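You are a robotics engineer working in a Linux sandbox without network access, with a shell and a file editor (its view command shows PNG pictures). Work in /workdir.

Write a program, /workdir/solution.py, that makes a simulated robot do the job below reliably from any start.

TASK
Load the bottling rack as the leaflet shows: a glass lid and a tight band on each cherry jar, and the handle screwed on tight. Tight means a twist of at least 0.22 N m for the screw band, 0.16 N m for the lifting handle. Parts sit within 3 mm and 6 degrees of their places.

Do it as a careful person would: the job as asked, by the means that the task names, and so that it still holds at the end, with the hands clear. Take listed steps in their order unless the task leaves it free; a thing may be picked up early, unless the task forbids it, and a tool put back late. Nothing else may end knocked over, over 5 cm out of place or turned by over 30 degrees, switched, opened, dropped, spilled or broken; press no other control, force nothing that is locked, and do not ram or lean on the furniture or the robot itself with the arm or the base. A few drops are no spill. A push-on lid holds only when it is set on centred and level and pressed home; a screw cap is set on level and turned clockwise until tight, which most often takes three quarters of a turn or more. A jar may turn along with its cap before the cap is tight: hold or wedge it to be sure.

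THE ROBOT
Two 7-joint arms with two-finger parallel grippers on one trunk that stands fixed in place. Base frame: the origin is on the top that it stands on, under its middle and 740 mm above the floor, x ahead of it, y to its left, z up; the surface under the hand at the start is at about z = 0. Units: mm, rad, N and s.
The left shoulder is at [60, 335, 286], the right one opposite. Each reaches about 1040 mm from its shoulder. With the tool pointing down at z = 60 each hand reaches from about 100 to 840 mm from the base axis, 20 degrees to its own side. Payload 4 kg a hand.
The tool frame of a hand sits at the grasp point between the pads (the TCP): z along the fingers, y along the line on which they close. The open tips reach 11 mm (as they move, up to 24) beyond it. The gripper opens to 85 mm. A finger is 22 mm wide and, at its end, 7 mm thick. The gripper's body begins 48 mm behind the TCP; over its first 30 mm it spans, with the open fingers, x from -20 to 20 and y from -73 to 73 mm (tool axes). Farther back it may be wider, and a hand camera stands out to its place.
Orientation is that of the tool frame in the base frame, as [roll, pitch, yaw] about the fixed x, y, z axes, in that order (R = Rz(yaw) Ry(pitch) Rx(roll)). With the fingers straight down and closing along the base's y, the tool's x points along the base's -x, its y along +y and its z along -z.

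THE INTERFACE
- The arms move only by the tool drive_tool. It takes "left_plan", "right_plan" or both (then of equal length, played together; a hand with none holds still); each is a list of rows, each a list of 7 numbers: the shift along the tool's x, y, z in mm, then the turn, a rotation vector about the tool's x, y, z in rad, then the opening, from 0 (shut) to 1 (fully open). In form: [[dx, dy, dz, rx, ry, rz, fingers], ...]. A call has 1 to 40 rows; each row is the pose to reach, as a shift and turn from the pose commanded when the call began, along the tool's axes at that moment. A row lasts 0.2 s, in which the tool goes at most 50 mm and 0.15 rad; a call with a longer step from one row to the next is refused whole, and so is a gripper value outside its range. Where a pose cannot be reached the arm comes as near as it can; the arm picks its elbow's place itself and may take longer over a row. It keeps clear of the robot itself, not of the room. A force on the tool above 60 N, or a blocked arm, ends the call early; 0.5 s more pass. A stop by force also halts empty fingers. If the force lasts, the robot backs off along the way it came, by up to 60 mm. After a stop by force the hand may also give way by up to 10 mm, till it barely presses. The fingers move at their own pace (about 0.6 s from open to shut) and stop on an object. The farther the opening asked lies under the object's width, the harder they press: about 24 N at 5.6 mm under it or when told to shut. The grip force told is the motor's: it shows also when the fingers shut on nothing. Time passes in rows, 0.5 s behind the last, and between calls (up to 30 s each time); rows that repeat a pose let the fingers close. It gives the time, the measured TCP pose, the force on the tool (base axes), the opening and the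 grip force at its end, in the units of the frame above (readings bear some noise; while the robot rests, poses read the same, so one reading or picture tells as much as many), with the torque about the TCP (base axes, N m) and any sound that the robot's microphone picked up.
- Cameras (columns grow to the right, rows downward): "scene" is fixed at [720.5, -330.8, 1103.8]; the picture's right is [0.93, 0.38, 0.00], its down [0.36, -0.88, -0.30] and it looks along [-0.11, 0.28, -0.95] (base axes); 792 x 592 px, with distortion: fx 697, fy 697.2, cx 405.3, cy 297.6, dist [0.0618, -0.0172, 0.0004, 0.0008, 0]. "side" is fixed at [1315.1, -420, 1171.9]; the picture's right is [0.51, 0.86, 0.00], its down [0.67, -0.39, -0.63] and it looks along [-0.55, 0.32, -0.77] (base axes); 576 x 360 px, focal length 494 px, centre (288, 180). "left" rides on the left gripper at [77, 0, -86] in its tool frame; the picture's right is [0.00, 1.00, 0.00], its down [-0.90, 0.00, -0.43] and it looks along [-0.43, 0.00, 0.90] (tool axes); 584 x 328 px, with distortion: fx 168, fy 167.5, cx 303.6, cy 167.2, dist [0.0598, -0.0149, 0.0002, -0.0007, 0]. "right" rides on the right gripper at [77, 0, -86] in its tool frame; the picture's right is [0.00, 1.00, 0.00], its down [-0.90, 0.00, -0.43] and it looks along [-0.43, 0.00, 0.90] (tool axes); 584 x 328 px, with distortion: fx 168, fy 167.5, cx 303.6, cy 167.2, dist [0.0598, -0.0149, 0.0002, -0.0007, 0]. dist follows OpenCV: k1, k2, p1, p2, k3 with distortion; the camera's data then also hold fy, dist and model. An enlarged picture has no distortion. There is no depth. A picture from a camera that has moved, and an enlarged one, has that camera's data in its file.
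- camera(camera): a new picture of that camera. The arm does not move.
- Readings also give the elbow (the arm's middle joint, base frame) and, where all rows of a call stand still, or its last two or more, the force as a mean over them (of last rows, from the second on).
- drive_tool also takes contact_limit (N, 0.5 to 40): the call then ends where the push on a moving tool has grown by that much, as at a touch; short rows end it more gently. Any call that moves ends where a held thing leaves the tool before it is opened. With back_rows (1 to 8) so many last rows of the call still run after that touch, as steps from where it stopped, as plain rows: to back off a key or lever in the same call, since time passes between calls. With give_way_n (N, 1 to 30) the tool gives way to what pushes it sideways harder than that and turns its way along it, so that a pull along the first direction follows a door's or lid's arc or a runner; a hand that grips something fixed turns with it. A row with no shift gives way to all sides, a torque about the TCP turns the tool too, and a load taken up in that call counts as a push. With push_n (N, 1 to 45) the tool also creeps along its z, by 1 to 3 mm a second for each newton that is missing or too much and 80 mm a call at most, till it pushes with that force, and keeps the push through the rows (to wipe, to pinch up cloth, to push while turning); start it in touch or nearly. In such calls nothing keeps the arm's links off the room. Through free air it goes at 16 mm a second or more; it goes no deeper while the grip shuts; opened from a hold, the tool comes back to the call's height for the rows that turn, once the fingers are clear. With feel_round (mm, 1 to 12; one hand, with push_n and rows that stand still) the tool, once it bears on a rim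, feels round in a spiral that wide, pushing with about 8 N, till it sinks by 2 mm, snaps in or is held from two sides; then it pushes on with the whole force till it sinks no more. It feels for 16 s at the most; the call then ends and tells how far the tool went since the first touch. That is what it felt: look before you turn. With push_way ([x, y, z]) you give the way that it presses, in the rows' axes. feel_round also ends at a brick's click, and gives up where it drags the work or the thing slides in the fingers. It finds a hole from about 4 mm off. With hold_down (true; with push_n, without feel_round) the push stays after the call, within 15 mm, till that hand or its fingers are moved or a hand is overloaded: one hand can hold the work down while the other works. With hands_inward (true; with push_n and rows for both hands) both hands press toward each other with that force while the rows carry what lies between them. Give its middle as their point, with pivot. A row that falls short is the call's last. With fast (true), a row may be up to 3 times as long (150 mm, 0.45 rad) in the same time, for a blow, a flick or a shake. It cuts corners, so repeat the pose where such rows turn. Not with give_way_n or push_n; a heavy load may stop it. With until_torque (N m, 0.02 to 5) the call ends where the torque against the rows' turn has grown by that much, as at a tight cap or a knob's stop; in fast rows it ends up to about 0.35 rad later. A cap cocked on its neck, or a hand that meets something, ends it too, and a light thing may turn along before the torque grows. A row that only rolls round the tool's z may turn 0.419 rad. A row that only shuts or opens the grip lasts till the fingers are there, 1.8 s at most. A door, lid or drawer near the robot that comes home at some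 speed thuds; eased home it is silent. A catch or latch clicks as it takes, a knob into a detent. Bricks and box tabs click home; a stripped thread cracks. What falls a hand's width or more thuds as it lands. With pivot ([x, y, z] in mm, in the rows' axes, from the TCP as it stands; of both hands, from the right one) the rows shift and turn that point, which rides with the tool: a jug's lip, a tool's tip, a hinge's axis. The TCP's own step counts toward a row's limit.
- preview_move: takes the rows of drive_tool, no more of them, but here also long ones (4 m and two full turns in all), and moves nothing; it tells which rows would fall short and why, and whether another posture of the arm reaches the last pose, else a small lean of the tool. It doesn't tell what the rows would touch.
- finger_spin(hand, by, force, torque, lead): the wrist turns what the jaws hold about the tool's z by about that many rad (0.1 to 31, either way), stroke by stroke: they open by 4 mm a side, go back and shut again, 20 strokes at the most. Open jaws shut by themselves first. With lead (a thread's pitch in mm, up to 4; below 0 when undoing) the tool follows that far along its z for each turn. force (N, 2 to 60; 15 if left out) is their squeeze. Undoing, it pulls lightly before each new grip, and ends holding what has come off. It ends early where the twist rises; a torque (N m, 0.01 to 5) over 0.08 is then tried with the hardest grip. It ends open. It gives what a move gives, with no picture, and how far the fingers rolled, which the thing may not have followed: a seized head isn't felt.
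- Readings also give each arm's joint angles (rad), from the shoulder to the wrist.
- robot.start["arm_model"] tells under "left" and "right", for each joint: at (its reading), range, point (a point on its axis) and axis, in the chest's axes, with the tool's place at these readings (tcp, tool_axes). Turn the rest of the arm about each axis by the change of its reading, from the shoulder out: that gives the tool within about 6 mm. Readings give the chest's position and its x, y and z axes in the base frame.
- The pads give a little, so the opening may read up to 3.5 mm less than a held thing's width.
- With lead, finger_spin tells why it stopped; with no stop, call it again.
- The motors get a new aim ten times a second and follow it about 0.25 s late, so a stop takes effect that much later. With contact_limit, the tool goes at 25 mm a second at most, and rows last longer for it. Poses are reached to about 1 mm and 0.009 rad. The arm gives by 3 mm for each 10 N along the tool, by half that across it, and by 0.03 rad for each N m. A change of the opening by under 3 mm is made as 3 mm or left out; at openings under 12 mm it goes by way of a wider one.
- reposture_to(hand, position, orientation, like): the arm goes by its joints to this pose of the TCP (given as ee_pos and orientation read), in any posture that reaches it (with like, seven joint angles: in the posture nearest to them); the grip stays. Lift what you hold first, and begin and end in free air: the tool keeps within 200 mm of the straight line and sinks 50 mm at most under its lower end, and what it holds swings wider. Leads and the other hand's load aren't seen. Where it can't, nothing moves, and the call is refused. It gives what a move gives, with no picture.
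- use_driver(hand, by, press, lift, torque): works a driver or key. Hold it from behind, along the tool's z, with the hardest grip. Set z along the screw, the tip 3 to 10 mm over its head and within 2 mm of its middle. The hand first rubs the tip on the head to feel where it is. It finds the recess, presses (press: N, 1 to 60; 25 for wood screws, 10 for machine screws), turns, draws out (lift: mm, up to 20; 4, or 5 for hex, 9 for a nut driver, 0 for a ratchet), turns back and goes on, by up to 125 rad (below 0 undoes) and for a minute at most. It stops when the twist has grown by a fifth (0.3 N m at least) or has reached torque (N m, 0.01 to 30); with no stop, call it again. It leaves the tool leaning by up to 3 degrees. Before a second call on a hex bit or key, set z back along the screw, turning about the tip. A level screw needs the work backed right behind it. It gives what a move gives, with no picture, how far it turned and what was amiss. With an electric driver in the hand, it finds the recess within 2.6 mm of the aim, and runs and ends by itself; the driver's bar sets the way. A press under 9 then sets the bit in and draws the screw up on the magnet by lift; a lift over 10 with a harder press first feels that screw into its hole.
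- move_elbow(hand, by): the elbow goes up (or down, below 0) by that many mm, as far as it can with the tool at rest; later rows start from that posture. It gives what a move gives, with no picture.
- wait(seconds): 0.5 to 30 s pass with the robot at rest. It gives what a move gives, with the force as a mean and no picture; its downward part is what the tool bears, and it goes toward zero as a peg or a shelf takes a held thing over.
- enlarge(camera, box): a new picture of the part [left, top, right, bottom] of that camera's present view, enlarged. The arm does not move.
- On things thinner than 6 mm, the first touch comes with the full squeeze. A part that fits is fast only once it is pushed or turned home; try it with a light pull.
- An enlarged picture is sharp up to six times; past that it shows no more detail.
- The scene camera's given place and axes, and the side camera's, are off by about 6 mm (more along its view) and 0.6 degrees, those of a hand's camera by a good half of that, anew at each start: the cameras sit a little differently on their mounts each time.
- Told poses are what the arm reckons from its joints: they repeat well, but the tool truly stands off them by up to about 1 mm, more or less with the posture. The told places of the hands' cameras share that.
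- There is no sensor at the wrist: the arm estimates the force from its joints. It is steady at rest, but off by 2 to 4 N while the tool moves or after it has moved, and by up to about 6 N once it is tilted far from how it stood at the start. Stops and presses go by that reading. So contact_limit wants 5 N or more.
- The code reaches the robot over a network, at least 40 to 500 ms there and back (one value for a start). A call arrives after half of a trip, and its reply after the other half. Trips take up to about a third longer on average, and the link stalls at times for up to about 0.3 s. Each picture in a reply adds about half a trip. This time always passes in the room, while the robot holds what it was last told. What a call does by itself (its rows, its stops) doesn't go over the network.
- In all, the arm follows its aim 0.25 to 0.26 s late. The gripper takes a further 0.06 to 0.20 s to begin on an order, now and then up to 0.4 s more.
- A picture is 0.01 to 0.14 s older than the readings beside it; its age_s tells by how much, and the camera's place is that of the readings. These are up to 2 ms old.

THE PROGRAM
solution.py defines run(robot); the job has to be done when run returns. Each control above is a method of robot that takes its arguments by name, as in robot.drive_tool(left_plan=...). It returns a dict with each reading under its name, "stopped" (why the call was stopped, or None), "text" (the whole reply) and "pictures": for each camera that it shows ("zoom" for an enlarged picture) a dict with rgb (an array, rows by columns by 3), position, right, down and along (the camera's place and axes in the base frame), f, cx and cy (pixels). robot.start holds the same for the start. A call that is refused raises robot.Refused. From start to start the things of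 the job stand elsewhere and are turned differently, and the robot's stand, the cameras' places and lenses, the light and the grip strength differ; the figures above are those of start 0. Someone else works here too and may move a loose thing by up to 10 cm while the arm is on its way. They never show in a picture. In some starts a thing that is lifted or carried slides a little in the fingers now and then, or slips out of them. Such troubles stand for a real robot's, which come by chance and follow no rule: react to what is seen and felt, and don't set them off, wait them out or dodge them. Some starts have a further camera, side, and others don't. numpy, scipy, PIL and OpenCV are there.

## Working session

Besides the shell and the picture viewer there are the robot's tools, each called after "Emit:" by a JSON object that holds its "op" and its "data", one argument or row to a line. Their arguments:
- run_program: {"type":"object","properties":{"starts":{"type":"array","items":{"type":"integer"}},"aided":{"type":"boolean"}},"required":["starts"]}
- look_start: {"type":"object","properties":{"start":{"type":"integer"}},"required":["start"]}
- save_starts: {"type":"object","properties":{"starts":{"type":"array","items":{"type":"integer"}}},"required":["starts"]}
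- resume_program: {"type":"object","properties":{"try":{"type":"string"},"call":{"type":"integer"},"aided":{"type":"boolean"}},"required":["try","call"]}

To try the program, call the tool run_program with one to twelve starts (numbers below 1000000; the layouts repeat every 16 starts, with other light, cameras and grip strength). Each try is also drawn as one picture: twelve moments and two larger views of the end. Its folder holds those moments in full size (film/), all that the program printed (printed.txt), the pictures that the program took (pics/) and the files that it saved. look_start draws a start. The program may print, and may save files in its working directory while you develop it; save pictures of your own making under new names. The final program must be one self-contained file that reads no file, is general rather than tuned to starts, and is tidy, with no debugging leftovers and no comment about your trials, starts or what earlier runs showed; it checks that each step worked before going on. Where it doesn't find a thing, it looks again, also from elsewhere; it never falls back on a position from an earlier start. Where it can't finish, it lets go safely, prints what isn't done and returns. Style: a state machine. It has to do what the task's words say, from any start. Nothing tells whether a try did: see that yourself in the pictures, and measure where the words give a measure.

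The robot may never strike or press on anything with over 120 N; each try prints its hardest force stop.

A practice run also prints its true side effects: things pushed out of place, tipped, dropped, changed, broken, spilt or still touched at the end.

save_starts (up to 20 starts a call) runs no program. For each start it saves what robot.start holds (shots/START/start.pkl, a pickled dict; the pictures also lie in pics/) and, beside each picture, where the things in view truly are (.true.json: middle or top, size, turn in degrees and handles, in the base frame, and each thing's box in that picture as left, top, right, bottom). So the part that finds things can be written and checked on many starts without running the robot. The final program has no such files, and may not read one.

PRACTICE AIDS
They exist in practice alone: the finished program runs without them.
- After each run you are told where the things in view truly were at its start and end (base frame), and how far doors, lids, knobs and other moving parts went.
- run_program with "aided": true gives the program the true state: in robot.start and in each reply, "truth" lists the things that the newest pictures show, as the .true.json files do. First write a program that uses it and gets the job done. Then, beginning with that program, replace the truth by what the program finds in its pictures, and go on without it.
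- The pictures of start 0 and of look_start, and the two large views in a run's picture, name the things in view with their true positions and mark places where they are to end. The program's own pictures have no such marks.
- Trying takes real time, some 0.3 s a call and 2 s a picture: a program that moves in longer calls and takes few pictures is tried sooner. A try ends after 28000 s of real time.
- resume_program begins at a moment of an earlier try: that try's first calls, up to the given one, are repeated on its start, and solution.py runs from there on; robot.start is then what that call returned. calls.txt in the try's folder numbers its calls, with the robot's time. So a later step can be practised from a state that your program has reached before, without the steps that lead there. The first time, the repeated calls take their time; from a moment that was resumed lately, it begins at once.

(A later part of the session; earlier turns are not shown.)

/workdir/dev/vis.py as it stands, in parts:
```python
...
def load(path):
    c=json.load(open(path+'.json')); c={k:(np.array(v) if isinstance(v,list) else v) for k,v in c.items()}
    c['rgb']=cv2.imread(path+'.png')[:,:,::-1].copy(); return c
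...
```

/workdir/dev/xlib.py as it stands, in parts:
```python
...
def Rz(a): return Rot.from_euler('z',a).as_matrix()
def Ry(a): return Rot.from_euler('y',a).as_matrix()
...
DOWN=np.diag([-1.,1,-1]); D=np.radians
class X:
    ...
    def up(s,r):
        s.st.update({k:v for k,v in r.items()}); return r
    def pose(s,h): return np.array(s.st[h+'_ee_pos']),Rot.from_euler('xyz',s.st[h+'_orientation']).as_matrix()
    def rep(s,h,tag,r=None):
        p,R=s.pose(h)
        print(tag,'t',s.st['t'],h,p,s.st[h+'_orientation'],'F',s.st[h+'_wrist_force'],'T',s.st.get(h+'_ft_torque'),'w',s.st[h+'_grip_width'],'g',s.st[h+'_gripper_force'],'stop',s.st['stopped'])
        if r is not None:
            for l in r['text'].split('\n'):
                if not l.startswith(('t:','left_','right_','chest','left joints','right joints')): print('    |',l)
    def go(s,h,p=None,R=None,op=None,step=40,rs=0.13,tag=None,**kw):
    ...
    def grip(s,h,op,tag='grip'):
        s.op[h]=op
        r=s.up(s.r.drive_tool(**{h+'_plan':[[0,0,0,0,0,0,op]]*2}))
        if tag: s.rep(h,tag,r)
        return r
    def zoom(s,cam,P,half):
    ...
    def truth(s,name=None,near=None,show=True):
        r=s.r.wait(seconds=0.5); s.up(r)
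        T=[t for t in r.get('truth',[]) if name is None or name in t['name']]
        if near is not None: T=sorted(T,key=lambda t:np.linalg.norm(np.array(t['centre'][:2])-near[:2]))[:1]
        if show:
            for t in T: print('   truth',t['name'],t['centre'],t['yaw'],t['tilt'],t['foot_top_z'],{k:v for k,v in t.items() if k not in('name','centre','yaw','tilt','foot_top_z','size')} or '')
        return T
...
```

```bash
cd /workdir; cat > dev/pr.sh <<'E'
#!/bin/bash
sed -e 's/stopped in row \([0-9]*\) ([a-z]* hand): the force on the tool changed by as much as was asked.*/CONTACT@\1/' -e 's/; the commanded pose is now the measured one//' $1/printed.txt | grep -v '^    | CONTACT' | grep -v '^    | stopped' | cut -c1-${2:-260}
E
chmod +x dev/pr.sh; dev/pr.sh runs/005_start26 | grep -v '^grip.* g 0\.' | head -48
```

```text
grip t 8.9 right [239.5 -84.   68.4] [3.14, 0.002, -3.14] F [-1.1, -1.4, 2.1] T [0.35, -0.38, 0.1] w 49.9 g 39.3 stop None
above t 15.4 right [386.1 -87.6  92.4] [3.142, -0.001, 3.142] F [-1.6, -0.7, -1.5] T [0.03, -0.26, 0.26] w 49.9 g 39.6 stop None
put t 18.7 right [386.9 -87.4  75.5] [3.142, 0.0, 3.142] F [-0.7, -0.5, -2.4] T [0.05, -0.12, 0.09] w 49.9 g 39.3 stop CONTACT@12
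   truth cherry jar [387.0, -87.0, 53.0] 0.0 0 [17.0, 89.0] 
grip t 29.5 right [130.1 -83.8  68.1] [3.142, -0.004, 3.14] F [-0.5, -1.0, 1.2] T [0.21, -0.28, 0.09] w 49.9 g 39.6 stop None
above t 37.3 right [476.6 -87.7  92.1] [3.142, 0.002, 3.14] F [-2.4, -1.8, -1.2] T [0.1, -0.55, 0.17] w 49.9 g 39.6 stop None
put t 38.9 right [477.4 -87.8  90.8] [3.142, 0.002, 3.14] F [-1.4, 0.5, -0.9] T [-0.19, -0.4, 0.14] w 49.9 g 39.7 stop CONTACT@4
   truth cherry jar [468.0, -84.0, 59.0] 1.0 13 [16.0, 102.0] 
   truth bottling rack [430.0, -44.0, 22.0] 0.0 0 [10.0, 34.0] 
grip t 51.3 right [ 466.4 -165.6   37.6] [3.14, 0.0, -3.14] F [-0.3, -1.1, -0.7] T [0.16, -0.15, 0.31] w 42.4 g 39.7 stop None
above t 58.1 right [386.4 -87.7 119.2] [3.14, 0.0, -3.14] F [-0.2, -1.1, -1.3] T [0.2, -0.17, 0.14] w 42.4 g 39.6 stop None
put t 60.3 right [386.1 -87.4 110.9] [3.138, 0.0, -3.14] F [-0.8, -2.2, 0.9] T [0.47, -0.2, 0.07] w 42.4 g 40.3 stop CONTACT@7
   truth glass seal lid [388.0, -88.0, 90.0] 153.0 0 [83.0, 97.0] 
grip t 71.5 right [667.4 -23.7  37.6] [-3.136, 0.002, -3.138] F [0.5, -0.7, -0.1] T [0.2, 0.11, 0.29] w 42.4 g 40.3 stop None
above t 78.3 right [475.2 -88.4 119.5] [3.14, -0.002, 3.136] F [0.4, -0.7, -0.2] T [0.06, -0.03, 0.16] w 42.4 g 39.3 stop None
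put t 80.0 right [475.6 -88.6 116.4] [-3.142, -0.004, 3.136] F [0.0, -0.7, 0.9] T [0.04, -0.23, 0.12] w 42.4 g 39.7 stop CONTACT@5
   truth glass seal lid [476.0, -88.0, 93.0] -1.0 12 [81.0, 106.0] 
   truth bottling rack [430.0, -44.0, 22.0] 0.0 0 [10.0, 34.0] 
grip t 91.8 right [ 667.5 -119.2   37.2] [3.136, 0.003, -3.136] F [0.3, -2.0, 1.5] T [0.25, -0.08, 0.18] w 51.6 g 39.7 stop None
above t 98.9 right [386.5 -88.4 129. ] [-3.137, 0.002, 3.138] F [-2.0, -1.5, 0.9] T [0.26, -0.36, 0.31] w 51.6 g 39.1 stop None
put t 102.0 right [386.5 -87.2 112.8] [-3.14, 0.002, 3.136] F [-0.5, -1.4, 1.8] T [0.14, -0.2, 0.26] w 51.6 g 39.6 stop CONTACT@12
   truth screw band [387.0, -88.0, 96.0] 0.0 0 [86.0, 107.0] 
spin {'by': 3, 'force': 15, 'torque': 0.3, 'lead': 3} t 112.6 right [386.3 -89.1 111.5] [3.138, 0.005, 0.136] F [0.0, -1.1, 0.1] T [-0.04, -0.25, 0.36] w 64.3 g 0.1 stop None
    | fingers rolled: 3.002
    | strokes: 2
   truth screw band [387.0, -88.0, 94.0] -172.0 0 [83.0, 104.0] 
   truth bottling rack [430.0, -44.0, 22.0] 0.0 0 [10.0, 34.0] 
spin {'by': 9, 'force': 25, 'torque': 0.3, 'lead': 3} t 156.1 right [387.8 -87.3 107.2] [3.14, 0.0, -0.295] F [0.1, -1.1, -0.3] T [0.04, -0.08, 0.2] w 64.8 g 0.1 stop the twist at the wrist rose to the torque asked for
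    | fingers rolled: 6.58
    | strokes: 5
   truth screw band [387.0, -87.0, 88.0] 173.0 0 [78.0, 99.0] 
   truth bottling rack [430.0, -44.0, 22.0] 0.0 0 [10.0, 34.0] 
grip t 170.2 right [524.1  22.9 194.7] [3.136, 0.0, -3.128] F [-2.0, -0.8, 0.3] T [-0.03, -0.25, 0.34] w 0.0 g 32.1 stop None
above t 175.2 right [430.1 -44.4 158.7] [3.134, 0.005, 3.14] F [0.3, -1.7, 1.2] T [0.11, -0.12, 0.23] w 0.0 g 32.0 stop None
put t 179.1 right [429.8 -43.6 126.4] [3.136, 0.005, 3.14] F [-0.2, -0.1, 1.6] T [-0.03, -0.15, 0.23] w 0.0 g 32.0 stop None
   truth lifting handle [580.0, 71.0, 70.0] 0.0 0 [10.0, 130.0] 
spin {'by': 6, 'force': 15, 'torque': 0.22, 'lead': 1.25} t 182.6 right [429.9 -43.4 126.9] [3.135, 0.005, 3.14] F [-0.5, -0.2, 1.5] T [-0.01, -0.21, 0.21] w 0.0 g 31.9 stop the jaws are shut, and hold nothing
    | fingers rolled: 0.0
    | strokes: 0
   truth lifting handle [580.0, 71.0, 70.0] 0.0 0 [10.0, 130.0] 
   truth bottling rack [430.0, -44.0, 22.0] 0.0 0 [10.0, 34.0] 
spin {'by': 30, 'force': 15, 'torque': 0.22, 'lead': 1.25} t 187.3 right [429.9 -43.4 126.9] [3.135, 0.005, 3.14] F [-0.6, -0.1, 1.6] T [-0.02, -0.22, 0.2] w 0.0 g 32.4 stop the jaws are shut, and hold nothing
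    | fingers rolled: 0.0
    | strokes: 0
   truth lifting handle [580.0, 71.0, 70.0] 0.0 0 [10.0, 130.0] 
   truth bottling rack [430.0, -44.0, 22.0] 0.0 0 [10.0, 34.0] 
```

```bash
cd /workdir/dev; cat >> xlib.py <<'E'
    def roll(s,h,a,dz=0,step=0.4,tag=None,**kw):
        n=max(1,int(np.ceil(abs(a)/step)))
        r=s.up(s.r.drive_tool(**{h+'_plan':[[0,0,dz*k/n,0,0,a*k/n,s.op[h]] for k in range(1,n+1)]},**kw))
        if tag or r['stopped']:
            s.rep(h,tag,r); print('    j7',s.st[h+'_joint angles'][6])
        return r
E
cat > e3.py <<'E'
def run(robot):
    x=X(robot); x.r0=robot.start['pictures']; h='right'
    x.go('left',[400,330,330])
    # rack by its stud
    R9=Rz(D(90))@DOWN
    x.go(h,[430,-44,100],R9,op=0.25); x.zoom(h,[430,-44,20],100); x.go(h,[430,-44,47],step=10,contact_limit=10,tag='stud'); x.grip(h,0); x.truth('rack'); x.rep(h,'pre')
    x.go(h,[430,-44,57],step=5,tag='lift'); x.truth('rack'); x.rep(h,'held')
    x.go(h,[490,-24,57],step=15); x.go(h,[490,-24,45],step=3,contact_limit=10,tag='set'); x.grip(h,0.25); x.go(h,[490,-24,190]); T=x.truth('rack')[0]; C=T['centre'][:2]
    x.go(h,[580,71,190],Rz(D(179))@DOWN,op=0.5,tag='over'); x.zoom(h,[580,71,80],90); x.go(h,[580,71,132],step=15); x.grip(h,0); x.go(h,[580,71,170],step=10,tag='up')
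    x.zoom('scene',[580,71,50],70); x.zoom(h,[580,71,90],70)
    x.go(h,[*C,170]); x.roll(h,-1.9,tag='wind'); x.go(h,[*C,162]); x.go(h,[*C,160],tag='above'); x.truth('handle')
    x.go(h,[*C,130],step=2,contact_limit=8,tag='put'); x.truth('handle')
    def stroke(a,n):
        for k in range(n):
            r=x.roll(h,a,tag='turn',until_torque=0.2,push_n=5); x.truth('handle'); x.truth('rack')
            if r['stopped']: return True
    for i in range(6):
        if stroke(np.pi/2,2): break
        x.grip(h,1.0,None); x.roll(h,-np.pi); x.grip(h,0); x.truth('handle')
    for k in range(12):
        x.roll(h,0.04,tag='ramp'); x.truth('handle'); x.truth('rack'); print('   rest',x.st[h+'_ft_torque'])
    x.grip(h,0.6); x.truth('handle');print('   rest',x.st[h+'_ft_torque'])
    x.go(h,x.pose(h)[0]+[0,0,80])
E
cat xlib.py e3.py > ../solution.py
```

```text
(no output)
```

Emit:
{"op": "run_program", "data": {
  "starts": [26,42,58],
  "aided": true
}}

```text
start 26: the program ran to its end; ended at 87 s after 69 calls; force stops 0; side effects: none; picture: runs/006_start26/film.png
truly, at the start (base frame, mm): bottling rack middle [430.0, -44.0, 22.0], turned 0.0 degrees; cherry jar middle [149.0, 95.0, 46.0], turned 159.0 degrees; glass seal lid middle [313.0, 87.0, 17.0], turned 110.0 degrees; cherry jar middle [266.0, 9.0, 46.0], turned -25.0 degrees; glass seal lid middle [467.0, -166.0, 17.0], turned 154.0 degrees; cherry jar middle [130.0, -84.0, 46.0], turned 0.0 degrees; glass seal lid middle [691.0, 99.0, 17.0], turned 107.0 degrees; cherry jar middle [240.0, -84.0, 46.0], turned 0.0 degrees; glass seal lid middle [668.0, -24.0, 17.0], turned 0.0 degrees; screw band middle [668.0, -119.0, 21.0], turned 0.0 degrees; screw band middle [756.0, 71.0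, 21.0], turned 0.0 degrees; screw band middle [756.0, -24.0, 21.0], turned 0.0 degrees; screw band middle [756.0, -119.0, 21.0], turned 0.0 degrees; lifting handle middle [580.0, 71.0, 70.0], turned 0.0 degrees; bottling board middle [430.0, -24.0, 11.0], turned 0.0 degrees
truly, at the end (base frame, mm): bottling rack middle [461.0, -34.0, 22.0], turned -1.0 degrees; cherry jar middle [149.0, 95.0, 46.0], turned 159.0 degrees; glass seal lid middle [313.0, 87.0, 17.0], turned 110.0 degrees; cherry jar middle [266.0, 9.0, 46.0], turned -25.0 degrees; glass seal lid middle [467.0, -166.0, 17.0], turned 154.0 degrees; cherry jar middle [130.0, -84.0, 46.0], turned 0.0 degrees; glass seal lid middle [691.0, 99.0, 17.0], turned 107.0 degrees; cherry jar middle [240.0, -84.0, 46.0], turned 0.0 degrees; glass seal lid middle [668.0, -24.0, 17.0], turned 0.0 degrees; screw band middle [668.0, -119.0, 21.0], turned 0.0 degrees; screw band middle [756.0, 71.0, 21.0], turned 0.0 degrees; screw band middle [756.0, -24.0, 21.0], turned 0.0 degrees; screw band middle [756.0, -119.0, 21.0], turned 0.0 degrees; lifting handle middle [580.0, 71.0, 70.0], turned 0.0 degrees; bottling board middle [430.0, -24.0, 11.0], turned 0.0 degrees
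-1.0] T [0.19, -0.12, 0.12] w 0.0 g 31.9 stop None
    j7 2.447
   truth lifting handle [580.0, 71.0, 70.0] 0.0 0 [10.0, 130.0] 
   truth bottling rack [461.0, -34.0, 22.0] -1.0 0 [10.0, 34.0] 
   rest [0.19, -0.06, 0.09]
ramp t 59.8 right [460.5 -33.7 125. ] [-3.131, 0.0, -2.262] F [0.8, -1.3, 0.7] T [0.26, 0.0, 0.14] w 0.0 g 32.1 stop None
    j7 2.414
   truth lifting handle [580.0, 71.0, 70.0] 0.0 0 [10.0, 130.0] 
   truth bottling rack [461.0, -34.0, 22.0] -1.0 0 [10.0, 34.0] 
   rest [0.28, -0.01, 0.16]
ramp t 63.3 right [460.7 -34.3 125.7] [-3.131, 0.002, -2.3] F [0.2, -2.1, 0.2] T [0.41, 0.05, 0.05] w 0.0 g 31.9 stop None
    j7 2.384
   truth lifting handle [580.0, 71.0, 70.0] 0.0 0 [10.0, 130.0] 
   truth bottling rack [461.0, -34.0, 22.0] -1.0 0 [10.0, 34.0] 
   rest [0.34, 0.11, 0.03]
ramp t 66.7 right [461.6 -33.8 124.7] [-3.131, 0.0, -2.339] F [-1.3, -0.5, -1.4] T [0.17, -0.2, 0.05] w 0.0 g 32.3 stop None
    j7 2.349
   truth lifting handle [580.0, 71.0, 70.0] 0.0 0 [10.0, 130.0] 
   truth bottling rack [461.0, -34.0, 22.0] -1.0 0 [10.0, 34.0] 
   rest [0.18, -0.2, 0.05]
ramp t 70.1 right [461.3 -33.8 125.8] [-3.131, 0.002, -2.381] F [-0.4, -0.3, -0.6] T [0.14, -0.07, 0.12] w 0.0 g 31.6 stop None
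    j7 2.309
   truth lifting handle [580.0, 71.0, 70.0] 0.0 0 [10.0, 130.0] 
   truth bottling rack [461.0, -34.0, 22.0] -1.0 0 [10.0, 34.0] 
   rest [0.13, -0.05, 0.13]
ramp t 73.5 right [461.2 -33.8 125. ] [-3.131, 0.0, -2.417] F [-0.9, 0.6, -1.5] T [-0.07, -0.13, 0.13] w 0.0 g 32.4 stop None
    j7 2.272
   truth lifting handle [580.0, 71.0, 70.0] 0.0 0 [10.0, 130.0] 
   truth bottling rack [461.0, -34.0, 22.0] -1.0 0 [10.0, 34.0] 
   rest [-0.08, -0.14, 0.13]
ramp t 76.9 right [461.1 -33.6 124.9] [-3.133, 0.0, -2.459] F [0.3, 0.4, -1.5] T [0.05, 0.02, 0.08] w 0.0 g 31.8 stop None
    j7 2.234
   truth lifting handle [580.0, 71.0, 70.0] 0.0 0 [10.0, 130.0] 
   truth bottling rack [461.0, -34.0, 22.0] -1.0 0 [10.0, 34.0] 
   rest [0.04, 0.01, 0.07]
ramp t 80.3 right [460.9 -33.5 125.8] [-3.133, 0.0, -2.498] F [0.4, 0.1, 0.0] T [0.07, 0.06, 0.02] w 0.0 g 31.8 stop None
    j7 2.196
   truth lifting handle [580.0, 71.0, 70.0] 0.0 0 [10.0, 130.0] 
   truth bottling rack [461.0, -34.0, 22.0] -1.0 0 [10.0, 34.0] 
   rest [0.07, 0.06, 0.02]
grip t 84.3 right [460.9 -33.5 125.7] [-3.133, 0.0, -2.498] F [0.4, 0.1, -0.1] T [0.06, 0.06, 0.01] w 51.6 g 0.0 stop None
   truth lifting handle [580.0, 71.0, 70.0] 0.0 0 [10.0, 130.0] 
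   rest [0.07, 0.07, 0.02]

start 42: the program ran to its end; ended at 117 s after 82 calls; force stops 0; side effects: none; picture: runs/006_start42/film.png
truly, at the start (base frame, mm): bottling rack middle [430.0, -44.0, 22.0], turned 0.0 degrees; cherry jar middle [149.0, 95.0, 46.0], turned 159.0 degrees; glass seal lid middle [313.0, 87.0, 17.0], turned 110.0 degrees; cherry jar middle [266.0, 9.0, 46.0], turned -25.0 degrees; glass seal lid middle [467.0, -166.0, 17.0], turned 154.0 degrees; cherry jar middle [130.0, -84.0, 46.0], turned 0.0 degrees; glass seal lid middle [691.0, 99.0, 17.0], turned 107.0 degrees; cherry jar middle [240.0, -84.0, 46.0], turned 0.0 degrees; glass seal lid middle [668.0, -24.0, 17.0], turned 0.0 degrees; screw band middle [668.0, -119.0, 21.0], turned 0.0 degrees; screw band middle [756.0, 71.0, 21.0], turned 0.0 degrees; screw band middle [756.0, -24.0, 21.0], turned 0.0 degrees; screw band middle [756.0, -119.0, 21.0], turned 0.0 degrees; lifting handle middle [580.0, 71.0, 70.0], turned 0.0 degrees; bottling board middle [430.0, -24.0, 11.0], turned 0.0 degrees; bottling rack leaflet middle [837.0, 251.0, 133.0], turned -2.0 degrees
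truly, at the end (base frame, mm): bottling rack middle [459.0, -35.0, 22.0], turned -1.0 degrees; cherry jar middle [149.0, 95.0, 46.0], turned 159.0 degrees; glass seal lid middle [313.0, 87.0, 17.0], turned 110.0 degrees; cherry jar middle [266.0, 9.0, 46.0], turned -25.0 degrees; glass seal lid middle [467.0, -166.0, 17.0], turned 154.0 degrees; cherry jar middle [130.0, -84.0, 46.0], turned 0.0 degrees; glass seal lid middle [691.0, 99.0, 17.0], turned 107.0 degrees; cherry jar middle [240.0, -84.0, 46.0], turned 0.0 degrees; glass seal lid middle [668.0, -24.0, 17.0], turned 0.0 degrees; screw band middle [668.0, -119.0, 21.0], turned 0.0 degrees; screw band middle [756.0, 71.0, 21.0], turned 0.0 degrees; screw band middle [756.0, -24.0, 21.0], turned 0.0 degrees; screw band middle [756.0, -119.0, 21.0], turned 0.0 degrees; lifting handle middle [580.0, 71.0, 70.0], turned 0.0 degrees; bottling board middle [430.0, -24.0, 11.0], turned 0.0 degrees
0.06, 0.17, -0.02] w 0.0 g 25.2 stop None
    j7 0.096
   truth lifting handle [580.0, 71.0, 70.0] 0.0 0 [10.0, 130.0] 
   truth bottling rack [459.0, -35.0, 22.0] -1.0 0 [10.0, 34.0] 
   rest [-0.02, 0.16, -0.02]
ramp t 89.3 right [459.  -36.   58.3] [-3.133, 0.002, 1.643] F [3.7, -1.0, -0.9] T [0.19, 0.54, -0.02] w 0.0 g 24.4 stop None
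    j7 0.056
   truth lifting handle [580.0, 71.0, 70.0] 0.0 0 [10.0, 130.0] 
   truth bottling rack [459.0, -35.0, 22.0] -1.0 0 [10.0, 34.0] 
   rest [0.2, 0.49, -0.02]
ramp t 92.8 right [460.2 -36.3  57.8] [-3.133, 0.001, 1.6] F [0.3, -0.4, -1.3] T [0.01, 0.11, 0.02] w 0.0 g 24.5 stop None
    j7 0.019
   truth lifting handle [580.0, 71.0, 70.0] 0.0 0 [10.0, 130.0] 
   truth bottling rack [459.0, -35.0, 22.0] -1.0 0 [10.0, 34.0] 
   rest [0.09, 0.14, 0.0]
ramp t 96.4 right [459.7 -36.   57.9] [-3.133, 0.002, 1.563] F [1.3, -0.3, -0.3] T [0.01, 0.2, -0.04] w 0.0 g 25.2 stop None
    j7 -0.017
   truth lifting handle [580.0, 71.0, 70.0] 0.0 0 [10.0, 130.0] 
   truth bottling rack [459.0, -35.0, 22.0] -1.0 0 [10.0, 34.0] 
   rest [0.02, 0.17, -0.04]
ramp t 99.9 right [459.9 -36.1  58. ] [-3.135, 0.005, 1.524] F [0.6, -0.8, -0.7] T [0.09, 0.17, 0.07] w 0.0 g 24.7 stop None
    j7 -0.059
   truth lifting handle [580.0, 71.0, 70.0] 0.0 0 [10.0, 130.0] 
   truth bottling rack [459.0, -35.0, 22.0] -1.0 0 [10.0, 34.0] 
   rest [0.09, 0.19, 0.06]
ramp t 103.4 right [459.8 -36.2  58. ] [-3.134, 0.007, 1.485] F [1.0, 0.3, 0.8] T [0.0, 0.21, 0.08] w 0.0 g 25.0 stop None
    j7 -0.098
   truth lifting handle [580.0, 71.0, 70.0] 0.0 0 [10.0, 130.0] 
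   truth bottling rack [459.0, -35.0, 22.0] -1.0 0 [10.0, 34.0] 
   rest [-0.01, 0.19, 0.1]
ramp t 106.9 right [459.7 -36.2  58. ] [-3.133, 0.007, 1.438] F [0.5, -1.4, 0.7] T [0.18, 0.13, 0.14] w 0.0 g 25.1 stop None
    j7 -0.143
   truth lifting handle [580.0, 71.0, 70.0] 0.0 0 [10.0, 130.0] 
   truth bottling rack [459.0, -35.0, 22.0] -1.0 0 [10.0, 34.0] 
   rest [0.15, 0.11, 0.14]
ramp t 110.4 right [459.6 -36.   58. ] [-3.133, 0.005, 1.401] F [0.6, -1.3, -0.1] T [0.17, 0.14, 0.13] w 0.0 g 24.4 stop None
    j7 -0.178
   truth lifting handle [580.0, 71.0, 70.0] 0.0 0 [10.0, 130.0] 
   truth bottling rack [459.0, -35.0, 22.0] -1.0 0 [10.0, 34.0] 
   rest [0.17, 0.14, 0.14]
grip t 114.5 right [459.9 -36.1  58.2] [-3.133, 0.005, 1.401] F [0.1, -1.0, -0.7] T [0.14, 0.08, 0.09] w 51.3 g 0.1 stop None
   truth lifting handle [580.0, 71.0, 70.0] 0.0 0 [10.0, 130.0] 
   rest [0.17, 0.11, 0.08]

start 58: the program ran to its end; ended at 125 s after 79 calls; force stops 0; side effects: none; picture: runs/006_start58/film.png
truly, at the start (base frame, mm): bottling rack middle [430.0, -44.0, 22.0], turned 0.0 degrees; cherry jar middle [149.0, 95.0, 46.0], turned 159.0 degrees; glass seal lid middle [313.0, 87.0, 17.0], turned 110.0 degrees; cherry jar middle [266.0, 9.0, 46.0], turned -25.0 degrees; glass seal lid middle [467.0, -166.0, 17.0], turned 154.0 degrees; cherry jar middle [130.0, -84.0, 46.0], turned 0.0 degrees; glass seal lid middle [691.0, 99.0, 17.0], turned 107.0 degrees; cherry jar middle [240.0, -84.0, 46.0], turned 0.0 degrees; glass seal lid middle [668.0, -24.0, 17.0], turned 0.0 degrees; screw band middle [668.0, -119.0, 21.0], turned 0.0 degrees; screw band middle [756.0, 71.0, 21.0], turned 0.0 degrees; screw band middle [756.0, -24.0, 21.0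], turned 0.0 degrees; screw band middle [756.0, -119.0, 21.0], turned 0.0 degrees; lifting handle middle [580.0, 71.0, 70.0], turned 0.0 degrees; bottling board middle [430.0, -24.0, 11.0], turned 0.0 degrees
truly, at the end (base frame, mm): bottling rack middle [460.0, -35.0, 22.0], turned -1.0 degrees; cherry jar middle [149.0, 95.0, 46.0], turned 159.0 degrees; glass seal lid middle [313.0, 87.0, 17.0], turned 110.0 degrees; cherry jar middle [266.0, 9.0, 46.0], turned -25.0 degrees; glass seal lid middle [467.0, -166.0, 17.0], turned 154.0 degrees; cherry jar middle [130.0, -84.0, 46.0], turned 0.0 degrees; glass seal lid middle [691.0, 99.0, 17.0], turned 107.0 degrees; cherry jar middle [240.0, -84.0, 46.0], turned 0.0 degrees; glass seal lid middle [668.0, -24.0, 17.0], turned 0.0 degrees; screw band middle [668.0, -119.0, 21.0], turned 0.0 degrees; screw band middle [756.0, 71.0, 21.0], turned 0.0 degrees; screw band middle [756.0, -24.0, 21.0], turned 0.0 degrees; screw band middle [756.0, -119.0, 21.0], turned 0.0 degrees; lifting handle middle [580.0, 71.0, 70.0], turned 0.0 degrees; bottling board middle [430.0, -24.0, 11.0], turned 0.0 degrees
None
    j7 1.618
   truth lifting handle [580.0, 71.0, 70.0] 0.0 0 [10.0, 130.0] 
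   truth bottling rack [460.0, -35.0, 22.0] -1.0 0 [10.0, 34.0] 
   rest [0.04, -0.04, 0.11]
ramp t 92.5 right [459.9 -35.1  62.4] [-3.135, -0.004, -3.095] F [-0.9, -0.6, 1.0] T [-0.05, -0.18, 0.04] w 0.0 g 30.4 stop None
    j7 1.573
   truth lifting handle [580.0, 71.0, 70.0] 0.0 0 [10.0, 130.0] 
   truth bottling rack [460.0, -35.0, 22.0] -1.0 0 [10.0, 34.0] 
   rest [-0.05, -0.18, 0.06]
ramp t 96.5 right [459.9 -35.   62.5] [-3.135, -0.003, -3.129] F [-0.7, -1.1, -0.5] T [0.03, -0.14, 0.01] w 0.0 g 31.0 stop None
    j7 1.538
   truth lifting handle [580.0, 71.0, 70.0] 0.0 0 [10.0, 130.0] 
   truth bottling rack [460.0, -35.0, 22.0] -1.0 0 [10.0, 34.0] 
   rest [0.02, -0.12, 0.0]
ramp t 100.8 right [460.5 -35.1  62.9] [-3.136, -0.006, 3.115] F [-1.2, -0.4, -0.4] T [-0.09, -0.15, -0.07] w 0.0 g 30.4 stop None
    j7 1.503
   truth lifting handle [580.0, 71.0, 70.0] 0.0 0 [10.0, 130.0] 
   truth bottling rack [460.0, -35.0, 22.0] -1.0 0 [10.0, 34.0] 
   rest [-0.08, -0.15, -0.08]
ramp t 104.8 right [460.3 -35.   62.6] [-3.136, -0.005, 3.074] F [-1.6, -0.6, -1.0] T [-0.06, -0.17, -0.03] w 0.0 g 30.3 stop None
    j7 1.463
   truth lifting handle [580.0, 71.0, 70.0] 0.0 0 [10.0, 130.0] 
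   truth bottling rack [460.0, -35.0, 22.0] -1.0 0 [10.0, 34.0] 
   rest [-0.07, -0.16, -0.03]
ramp t 108.9 right [460.5 -35.2  62.7] [-3.135, -0.005, 3.035] F [-1.2, -0.2, -0.6] T [-0.05, -0.12, -0.1] w 0.0 g 30.7 stop None
    j7 1.424
   truth lifting handle [580.0, 71.0, 70.0] 0.0 0 [10.0, 130.0] 
   truth bottling rack [460.0, -35.0, 22.0] -1.0 0 [10.0, 34.0] 
   rest [-0.06, -0.14, -0.12]
ramp t 112.9 right [460.3 -34.8  62.7] [-3.129, 0.0, 2.995] F [-2.0, -1.6, 0.5] T [0.13, -0.3, -0.2] w 0.0 g 30.5 stop None
    j7 1.379
   truth lifting handle [580.0, 71.0, 70.0] 0.0 0 [10.0, 130.0] 
   truth bottling rack [460.0, -35.0, 22.0] -1.0 0 [10.0, 34.0] 
   rest [0.11, -0.29, -0.21]
ramp t 117.1 right [460.4 -34.9  62.6] [-3.129, 0.0, 2.953] F [-0.8, -1.1, -0.1] T [0.06, -0.19, -0.11] w 0.0 g 30.0 stop None
    j7 1.339
   truth lifting handle [580.0, 71.0, 70.0] 0.0 0 [10.0, 130.0] 
   truth bottling rack [460.0, -35.0, 22.0] -1.0 0 [10.0, 34.0] 
   rest [0.04, -0.2, -0.1]
grip t 121.9 right [460.3 -34.9  62.5] [-3.129, 0.0, 2.953] F [-0.8, -1.1, -0.1] T [0.04, -0.19, -0.09] w 51.6 g 0.1 stop None
   truth lifting handle [580.0, 71.0, 70.0] 0.0 0 [10.0, 130.0] 
   rest [0.07, -0.21, -0.1]
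```

```bash
cd /workdir; dev/pr.sh runs/006_start42 200| head -24; stat -c '%n %y' runs/006_start*/printed.txt runs/006_start*/pics/000_scene.png
```

```text
stud t 8.7 right [430.2 -44.5  47.2] [3.138, 0.0, -1.575] F [0.6, -0.7, 0.7] T [0.05, 0.11, 0.04] w 21.7 g 0.1 stop None
grip t 10.1 right [430.  -44.4  47.1] [3.136, 0.0, -1.575] F [0.7, -1.1, 0.8] T [0.12, 0.27, 0.01] w 7.6 g 31.1 stop None
   truth bottling rack [430.0, -44.0, 22.0] 0.0 0 [10.0, 34.0] 
pre t 11.3 right [430.  -44.4  47.1] [3.136, 0.0, -1.575] F [0.1, -1.1, 0.4] T [0.14, 0.21, 0.01] w 7.6 g 30.9 stop None
lift t 12.7 right [430.1 -43.7  57.6] [3.138, 0.0, -1.575] F [1.7, -1.1, -10.9] T [0.09, 0.46, -0.14] w 7.6 g 31.0 stop None
   truth bottling rack [430.0, -43.0, 32.0] 0.0 0 [20.0, 44.0] 
held t 13.9 right [430.1 -44.   56.6] [3.138, 0.0, -1.575] F [1.4, -0.9, -10.2] T [0.07, 0.4, -0.14] w 7.6 g 31.1 stop None
set t 16.6 right [458.6 -35.6  55.4] [3.138, 0.0, -1.583] F [0.7, -0.3, -8.6] T [-0.06, 0.19, 0.07] w 7.6 g 30.6 stop None
    | right hand out of reach, approached as far as the arm can: row 2 (row 2: joint 7 at its end (1 is at the shoulder); short by 4.0 mm and 0.0 rad)
grip t 18.0 right [458.6 -35.5  55.6] [3.138, 0.0, -1.583] F [1.3, -1.8, 0.1] T [0.27, 0.34, 0.03] w 21.3 g 0.0 stop None
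   truth bottling rack [459.0, -35.0, 22.0] -1.0 0 [10.0, 34.0] 
over t 21.7 right [460.1 -36.3  61.5] [3.138, 0.0, -1.592] F [1.2, -0.3, -1.4] T [0.03, 0.24, 0.08] w 42.2 g 0.1 stop None
    | right hand out of reach, approached as far as the arm can: row 1 (row 1: joint 7 at its end (1 is at the shoulder); short by 16.0 mm and 0.122 rad)
grip t 24.6 right [462.  -35.5  61.9] [3.138, 0.0, -1.592] F [0.2, -0.1, -1.6] T [-0.05, 0.13, 0.06] w 0.0 g 25.1 stop None
up t 25.6 right [463.5 -36.2  62.8] [3.138, 0.0, -1.592] F [-0.4, 0.6, -2.5] T [-0.17, 0.06, 0.04] w 0.0 g 25.0 stop None
    | right hand out of reach, approached as far as the arm can: row 1 (row 1: joint 7 at its end (1 is at the shoulder); short by 8.0 mm and 0.0 rad)
wind t 29.0 right [458.1 -34.6 170.4] [3.134, -0.002, -1.585] F [2.3, -0.9, -0.9] T [0.17, 0.37, -0.08] w 0.0 g 24.9 stop None
    | right hand out of reach, approached as far as the arm can: row 1 (row 1: joint 6, 7 at its end (1 is at the shoulder); short by 1.0 mm and 0.367 rad)
    j7 3.061
above t 30.9 right [458.8 -34.5 159.2] [3.134, -0.002, -1.585] F [0.4, -0.5, 0.9] T [0.19, 0.14, -0.04] w 0.0 g 25.0 stop None
   truth lifting handle [580.0, 71.0, 70.0] 0.0 0 [10.0, 130.0] 
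put t 36.0 right [459.7 -36.1 130.4] [3.134, -0.002, -1.585] F [0.6, 0.1, 0.3] T [0.09, 0.08, -0.04] w 0.0 g 24.6 stop None
   truth lifting handle [580.0, 71.0, 70.0] 0.0 0 [10.0, 130.0] 
turn t 41.5 right [459.5 -35.8  97.8] [-3.136, -0.005, 3.129] F [1.1, -0.8, 0.2] T [0.12, 0.29, 0.01] w 0.0 g 25.4 stop None
runs/006_start26/printed.txt 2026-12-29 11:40:32.564530344 +0000
runs/006_start42/printed.txt 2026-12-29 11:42:22.499294441 +0000
runs/006_start58/printed.txt 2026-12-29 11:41:13.626547926 +0000
runs/006_start26/pics/000_scene.png 1970-01-01 00:00:00.000000000 +0000
runs/006_start42/pics/000_scene.png 1970-01-01 00:00:00.000000000 +0000
runs/006_start58/pics/000_scene.png 1970-01-01 00:00:00.000000000 +0000
```

```bash
cd /workdir/dev; cat > e4.py <<'E'
import json,time
def run(robot):
    x=X(robot); x.r0=robot.start['pictures']; log=[]
    def g(h,p,R,tag=''):
        p0,R0=x.pose(h); 
        d=R0.T@(np.array(p)-p0); w=Rot.from_matrix(R0.T@R).as_rotvec()
        t0=time.time(); pv=robot.preview_move(**{h+'_plan':[[*map(float,d),*map(float,w),1]]}); t1=time.time()
        n=max(1,int(np.ceil(max(np.linalg.norm(d)/48,np.linalg.norm(w)/.14))))
        t=x.st['t']
        r=x.up(robot.drive_tool(**{h+'_plan':[[*map(float,d*k/n),*map(float,w*k/n),1] for k in range(1,n+1)]}))
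        log.append(dict(h=h,p=list(map(float,p)),R=R.tolist(),got=x.st[h+'_ee_pos'],q=x.st[h+'_joint angles'],el=x.st[h+'_elbow'],pv=pv['text'],n=n,dt=r['t']-t,rt=(t1-t0,time.time()-t1),text=[l for l in r['text'].split('\n') if not l.startswith(('t:',h+'_','left_','right_','chest'))]))
    for h,s in(('left',1),('right',-1)):
        g(h,[300,s*450,300],DOWN)
    for h,s in(('left',1),('right',-1)):
        for p,yaw,pit in [((430,0,170),0,0),((430,-44,170),90,0),((240,-84,170),90,0),((130,-84,170),90,0),((130,-84,170),170,0),((107,71,170),170,0),((107,71,170),90,0),((107,71,170),0,0),((266,264,170),0,0),((266,410,170),0,0),((266,520,170),0,0),((430,0,170),0,0),((668,-24,170),0,0),((760,-24,170),0,25),((430,0,170),0,0),((430,0,170),150,0),((430,0,170),280,0),((600,-100,170),280,0),((300,60,170),280,0),((300,60,170),140,0),((300,450,300),0,0),((100,650,300),0,0),((300,450,300),0,0)]:
            g(h,[p[0],p[1] if abs(p[1])<150 else s*p[1],p[2]],Ry(D(-pit))@Rz(D(s*yaw))@DOWN)
    json.dump(log,open('log.json','w'))
E
cat xlib.py e4.py > ../solution.py
```

```text
(no output)
```

Emit:
{"op": "run_program", "data": {
  "starts": [10],
  "aided": true
}}

```text
start 10: the program ran to its end; ended at 124 s after 96 calls; force stops 0; side effects: none; picture: runs/007_start10/film.png
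truly, at the start (base frame, mm): bottling rack middle [430.0, -44.0, 22.0], turned 0.0 degrees; cherry jar middle [149.0, 95.0, 46.0], turned 159.0 degrees; glass seal lid middle [313.0, 87.0, 17.0], turned 110.0 degrees; cherry jar middle [266.0, 9.0, 46.0], turned -25.0 degrees; glass seal lid middle [467.0, -166.0, 17.0], turned 154.0 degrees; cherry jar middle [130.0, -84.0, 46.0], turned 0.0 degrees; glass seal lid middle [691.0, 99.0, 17.0], turned 107.0 degrees; cherry jar middle [240.0, -84.0, 46.0], turned 0.0 degrees; glass seal lid middle [668.0, -24.0, 17.0], turned 0.0 degrees; screw band middle [668.0, -119.0, 21.0], turned 0.0 degrees; screw band middle [756.0, 71.0, 21.0], turned 0.0 degrees; screw band middle [756.0, -24.0, 21.0], turned 0.0 degrees; screw band middle [756.0, -119.0, 21.0], turned 0.0 degrees; lifting handle middle [580.0, 71.0, 70.0], turned 0.0 degrees; bottling board middle [430.0, -24.0, 11.0], turned 0.0 degrees
truly, at the end (base frame, mm): bottling rack middle [430.0, -44.0, 22.0], turned 0.0 degrees; cherry jar middle [149.0, 95.0, 46.0], turned 159.0 degrees; glass seal lid middle [313.0, 87.0, 17.0], turned 110.0 degrees; cherry jar middle [266.0, 9.0, 46.0], turned -25.0 degrees; glass seal lid middle [467.0, -166.0, 17.0], turned 154.0 degrees; cherry jar middle [130.0, -84.0, 46.0], turned 0.0 degrees; glass seal lid middle [691.0, 99.0, 17.0], turned 107.0 degrees; cherry jar middle [240.0, -84.0, 46.0], turned 0.0 degrees; glass seal lid middle [668.0, -24.0, 17.0], turned 0.0 degrees; screw band middle [668.0, -119.0, 21.0], turned 0.0 degrees; screw band middle [756.0, 71.0, 21.0], turned 0.0 degrees; screw band middle [756.0, -24.0, 21.0], turned 0.0 degrees; screw band middle [756.0, -119.0, 21.0], turned 0.0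 degrees; lifting handle middle [580.0, 71.0, 70.0], turned 0.0 degrees
```

```bash
cd /workdir; python3 -c "
import json,numpy as np
L=json.load(open('runs/007_start10/log.json'))
for l in L:
    R=np.array(l['R']); yaw=np.degrees(np.arctan2(-R[1,0],-R[0,0]))
    print(l['h'][0],[int(v) for v in l['p']],int(yaw),'err %.0f'%np.linalg.norm(np.array(l['got'])-l['p']),' '.join('%.2f'%v for v in l['q']),[int(v) for v in l['el']],l['n'],'%.1f'%l['dt'],'%.1f %.1f'%tuple(l['rt']),'' if 'every' in l['pv'] or 'would fall' not in l['pv'] else l['pv'][28:190],[t[40:170] for t in l['text']] or '')
print(L[0]['pv'])
"
```

```text
l [300, 450, 300] 0 err 0 -1.76 0.59 -1.94 1.93 0.55 1.46 2.83 [2, 551, 639] 7 4.3 0.2 3.3  ['s z of: [0.873, -6.283]']
r [300, -450, 300] 0 err 1 -1.79 0.56 -1.94 1.93 0.53 1.44 2.86 [0, -541, 644] 7 2.4 0.1 2.0  ["'s z of: [6.283, -0.873]"]
l [430, 0, 170] 0 err 1 0.19 0.77 -0.95 1.52 0.66 1.19 1.88 [345, 283, 591] 11 3.8 0.7 3.6  ['s z of: [1.571, -6.283]']
l [430, -44, 170] 89 err 1 0.49 0.70 -0.53 1.41 0.37 1.14 0.50 [300, 208, 609] 12 3.8 0.2 3.7  ['s z of: [2.967, -4.538]']
l [240, -84, 170] 89 err 1 0.78 0.56 -0.58 1.68 0.35 1.01 0.09 [221, 181, 645] 5 2.5 0.5 2.0  ['s z of: [3.665, -4.189]']
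l [130, -84, 170] 89 err 1 0.99 0.49 -0.59 1.79 0.34 0.96 -0.15 [173, 170, 658] 3 1.3 0.1 1.1  ['s z of: [4.014, -3.84]']
l [130, -84, 170] 170 err 1 1.22 0.43 -0.24 1.80 0.12 0.92 -1.33 [125, 167, 669] 10 2.8 0.1 2.2  ['s z of: [5.411, -2.443]']
l [107, 71, 170] 170 err 2 1.15 0.12 -0.28 2.25 0.05 0.78 -1.28 [85, 288, 704] 4 2.2 0.5 1.7  ['s z of: [5.934, -1.745]']
l [107, 71, 170] 89 err 0 0.97 0.12 -0.45 2.26 0.08 0.77 0.09 [92, 293, 703] 10 2.8 0.1 2.2  ['s z of: [4.538, -3.142]']
l [107, 71, 170] 0 err 0 0.75 0.15 -0.70 2.25 0.13 0.78 1.61 [109, 294, 702] 12 3.2 0.6 2.4  ['s z of: [2.967, -4.712]']
l [266, 264, 170] 0 err 2 0.11 0.00 -0.18 2.37 -0.01 0.77 2.85 [60, 335, 707] 6 2.0 0.1 1.5  ['s z of: [0.175, -5.76]']
l [266, 410, 170] 0 err 1 1.23 -0.27 1.41 2.40 0.37 0.81 3.06 [34, 433, 693] 4 3.1 0.5 2.4  ['s z of: [1.396, -6.283]']
l [266, 520, 170] 0 err 1 1.23 -0.58 1.57 2.25 0.70 1.01 3.06 [-3, 545, 641] 3 1.3 0.1 1.0  ['s z of: [0.873, -6.283]']
l [430, 0, 170] 0 err 37 3.06 -1.04 1.63 1.68 1.04 1.46 1.59 [418, 347, 506] 12 3.9 0.2 3.1 row 1 (row 1: joint 1 at its end (1 is at the shoulder); short by 37.0 mm and 0.0 rad; another posture of the arm reaches the last pose) ['r as the arm can: row 12 (row 12: joint 1 at its end (1 is at the shoulder); short by 37.0 mm and 0.0 rad)', 's z of: [1.396, -4.712]']
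l [668, -24, 170] 0 err 245 3.06 -1.10 1.57 1.65 1.09 1.54 1.58 [431, 347, 482] 6 1.0 0.6 0.8 row 1 (row 1: joint 1 at its end (1 is at the shoulder); short by 248.0 mm and 0.0 rad; another posture of the arm reaches the last pose) ['r as the arm can: row 1 (row 1: joint 1 at its end (1 is at the shoulder); short by 32.0 mm and 0.0 rad)', 's z of: [1.396, -4.712]']
l [760, -24, 170] 0 err 318 3.06 -1.06 1.64 1.62 1.07 1.49 1.64 [423, 347, 498] 7 1.0 0.2 0.8 row 1 (row 1: joint 1 at its end (1 is at the shoulder); short by 321.0 mm and 0.436 rad; another posture of the arm reaches the last pose) ['r as the arm can: row 1 (row 1: joint 1 at its end (1 is at the shoulder); short by 30.0 mm and 0.035 rad)', 's z of: [1.396, -4.712]']
l [430, 0, 170] 0 err 36 3.06 -1.06 1.64 1.62 1.08 1.48 1.63 [422, 348, 497] 1 0.8 0.1 0.7 row 1 (row 1: joint 1 at its end (1 is at the shoulder); short by 36.0 mm and 0.017 rad; another posture of the arm reaches the last pose) ['r as the arm can: row 1 (row 1: joint 1 at its end (1 is at the shoulder); short by 36.0 mm and 0.017 rad)', 's z of: [1.396, -4.712]']
l [430, 0, 170] 150 err 36 3.06 -1.07 1.62 1.62 1.10 1.50 1.47 [426, 348, 492] 19 1.2 0.3 0.9 row 1 (row 1: joint 1 at its end (1 is at the shoulder); short by 35.0 mm and 2.461 rad; another posture of the arm reaches the last pose) ['r as the arm can: row 2 (row 2: joint 1 at its end (1 is at the shoulder); short by 4.0 mm and 0.122 rad)', 's z of: [1.571, -4.538]']
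l [430, 0, 170] -80 err 34 3.06 -1.05 1.64 1.61 1.08 1.48 1.64 [423, 346, 499] 12 1.1 0.2 0.9 row 1 (row 1: joint 1 at its end (1 is at the shoulder); short by 35.0 mm and 1.414 rad; another posture of the arm reaches the last pose) ['r as the arm can: row 2 (row 2: joint 1 at its end (1 is at the shoulder); short by 4.0 mm and 0.105 rad)', 's z of: [1.396, -4.712]']
l [600, -100, 170] -80 err 197 3.06 -1.06 1.63 1.61 1.08 1.47 1.65 [423, 348, 498] 10 0.9 0.6 0.7 row 1 (row 1: joint 1 at its end (1 is at the shoulder); short by 196.0 mm and 1.396 rad; another posture of the arm reaches the last pose) ['r as the arm can: row 1 (row 1: joint 1 at its end (1 is at the shoulder); short by 18.0 mm and 0.14 rad)', 's z of: [1.396, -4.712]']
l [300, 60, 170] -80 err 1 3.06 -1.05 1.40 2.02 1.03 1.49 2.58 [422, 349, 500] 10 2.7 0.1 2.5  ['s z of: [0.349, -5.934]']
l [300, 60, 170] 140 err 2 3.06 -1.09 1.36 2.03 1.06 1.53 3.06 [431, 350, 484] 18 1.8 0.2 1.4 row 1 (row 1: joint 1, 7 at its end (1 is at the shoulder); short by 2.0 mm and 1.937 rad; another posture of the arm reaches the last pose) ['r as the arm can: row 5 (row 5: joint 1, 7 at its end (1 is at the shoulder); short by 2.0 mm and 0.175 rad)', 's z of: [0.0, -6.283]']
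l [300, 450, 300] 0 err 1 1.63 -0.96 0.92 1.97 0.73 1.80 2.36 [87, 669, 533] 14 3.7 0.6 3.3  ['s z of: [0.873, -6.283]']
l [100, 650, 300] 0 err 36 0.98 -1.16 0.82 1.90 0.85 2.05 3.06 [-148, 651, 460] 6 2.0 0.2 1.7 row 1 (row 1: joint 6, 7 at its end (1 is at the shoulder); short by 37.0 mm and 0.0 rad; another posture of the arm reaches the last pose) ['r as the arm can: row 6 (row 6: joint 6, 7 at its end (1 is at the shoulder); short by 37.0 mm and 0.0 rad)', 's z of: [0.0, -6.283]']
l [300, 450, 300] 0 err 2 1.45 -0.77 1.03 1.98 0.64 1.61 2.60 [35, 617, 592] 6 2.6 0.4 2.0  ['s z of: [0.873, -6.283]']
r [430, 0, 170] 0 err 2 0.19 0.78 -0.96 1.52 0.67 1.20 1.87 [348, -283, 588] 11 3.8 0.1 2.8  ["'s z of: [6.283, -1.571]"]
r [430, -44, 170] -89 err 1 0.29 0.59 -0.58 1.63 0.36 1.03 0.60 [283, -271, 637] 12 3.9 0.4 3.0  ["'s z of: [4.887, -3.142]"]
r [240, -84, 170] -89 err 1 0.35 0.26 -0.71 2.14 0.24 0.81 0.36 [160, -301, 694] 5 1.7 0.1 1.4  ["'s z of: [3.665, -4.014]"]
r [130, -84, 170] -89 err 1 0.54 0.15 -0.81 2.26 0.15 0.78 0.11 [113, -306, 701] 3 1.4 0.6 1.2  ["'s z of: [3.316, -4.538]"]
r [130, -84, 170] -170 err 1 0.75 0.12 -0.58 2.26 0.09 0.78 -1.23 [99, -302, 704] 10 2.8 0.2 2.2  ["'s z of: [1.92, -5.934]"]
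r [107, 71, 170] -170 err 1 1.06 0.44 -0.53 1.84 0.28 0.93 -1.55 [151, -178, 667] 4 2.2 0.2 1.8  ["'s z of: [2.443, -5.585]"]
r [107, 71, 170] -89 err 2 0.83 0.56 -0.92 1.84 0.53 1.01 -0.40 [214, -172, 644] 10 3.5 0.6 2.6  ["'s z of: [3.84, -4.189]"]
r [107, 71, 170] 0 err 1 0.67 0.79 -1.32 1.83 0.83 1.21 0.89 [298, -154, 585] 12 3.1 0.1 2.3  ["'s z of: [5.411, -2.618]"]
r [266, -264, 170] 0 err 2 -0.76 0.96 -1.98 2.36 0.87 1.39 1.48 [300, -576, 530] 8 2.4 0.5 1.7  ["'s z of: [5.76, -2.094]"]
r [266, -410, 170] 0 err 2 -1.23 1.23 -2.17 2.35 0.91 1.72 1.87 [176, -708, 430] 4 1.5 0.1 1.2  ["'s z of: [6.283, -1.396]"]
r [266, -520, 170] 0 err 2 -1.58 1.25 -2.04 2.20 1.04 1.74 2.41 [39, -727, 424] 3 2.1 0.1 1.6  ["'s z of: [6.283, -0.873]"]
r [430, 0, 170] 0 err 3 0.08 1.01 -1.39 1.52 1.00 1.45 1.64 [414, -312, 513] 12 3.9 0.5 3.1  ["'s z of: [6.283, -1.571]"]
r [668, -24, 170] 0 err 0 0.25 1.23 -1.23 0.53 1.11 1.70 2.38 [444, -241, 432] 5 2.6 0.1 2.1  ["'s z of: [5.585, -0.698]"]
r [760, -24, 170] 0 err 2 0.16 1.18 -1.17 0.84 1.38 1.30 2.17 [444, -277, 449] 4 2.2 0.4 1.7  ["'s z of: [5.934, -0.873]"]
r [430, 0, 170] 0 err 1 0.08 1.00 -1.37 1.53 0.99 1.43 1.63 [411, -312, 518] 7 2.3 0.1 1.8  ["'s z of: [6.283, -1.571]"]
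r [430, 0, 170] -150 err 1 0.27 0.71 -0.79 1.52 0.52 1.14 -0.63 [323, -265, 608] 19 4.5 0.1 3.6  ["'s z of: [3.665, -4.189]"]
r [430, 0, 170] 80 err 0 0.59 0.58 -0.22 1.54 0.14 1.04 -2.59 [254, -206, 637] 17 4.1 0.5 3.0  ["'s z of: [1.396, -6.283]"]
r [600, -100, 170] 80 err 1 0.30 0.79 -0.20 1.15 0.15 1.23 -2.24 [345, -246, 584] 5 1.8 0.1 1.3  ["'s z of: [1.396, -5.76]"]
r [300, 60, 170] 80 err 1 0.87 0.51 -0.22 1.67 0.13 0.98 -2.88 [195, -177, 653] 8 3.1 0.5 2.1  ["'s z of: [1.222, -6.283]"]
r [300, 60, 170] -140 err 1 0.48 0.65 -0.86 1.66 0.56 1.08 -0.81 [286, -219, 623] 18 4.5 0.1 3.1  ["'s z of: [3.665, -4.363]"]
r [300, -450, 300] 0 err 1 -1.23 1.15 -2.36 1.94 0.81 2.05 2.06 [171, -695, 460] 18 4.6 0.4 3.2  ["'s z of: [6.283, -0.873]"]
r [100, -650, 300] 0 err 36 -2.11 1.16 -2.29 1.86 0.89 2.05 3.06 [-150, -651, 459] 6 2.1 0.2 1.5  row 1 (row 1: joint 6, 7 at its end (1 is at the shoulder); short by 36.0 mm and 0.0 rad; another posture of the arm reaches the last pose) ['ar as the arm can: row 6 (row 6: joint 6, 7 at its end (1 is at the shoulder); short by 36.0 mm and 0.0 rad)', "'s z of: [6.283, 0.0]"]
r [300, -450, 300] 0 err 1 -1.60 0.77 -2.04 1.93 0.67 1.62 2.59 [37, -617, 592] 6 2.1 0.4 1.4  ["'s z of: [6.283, -0.873]"]
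every row is in reach
```

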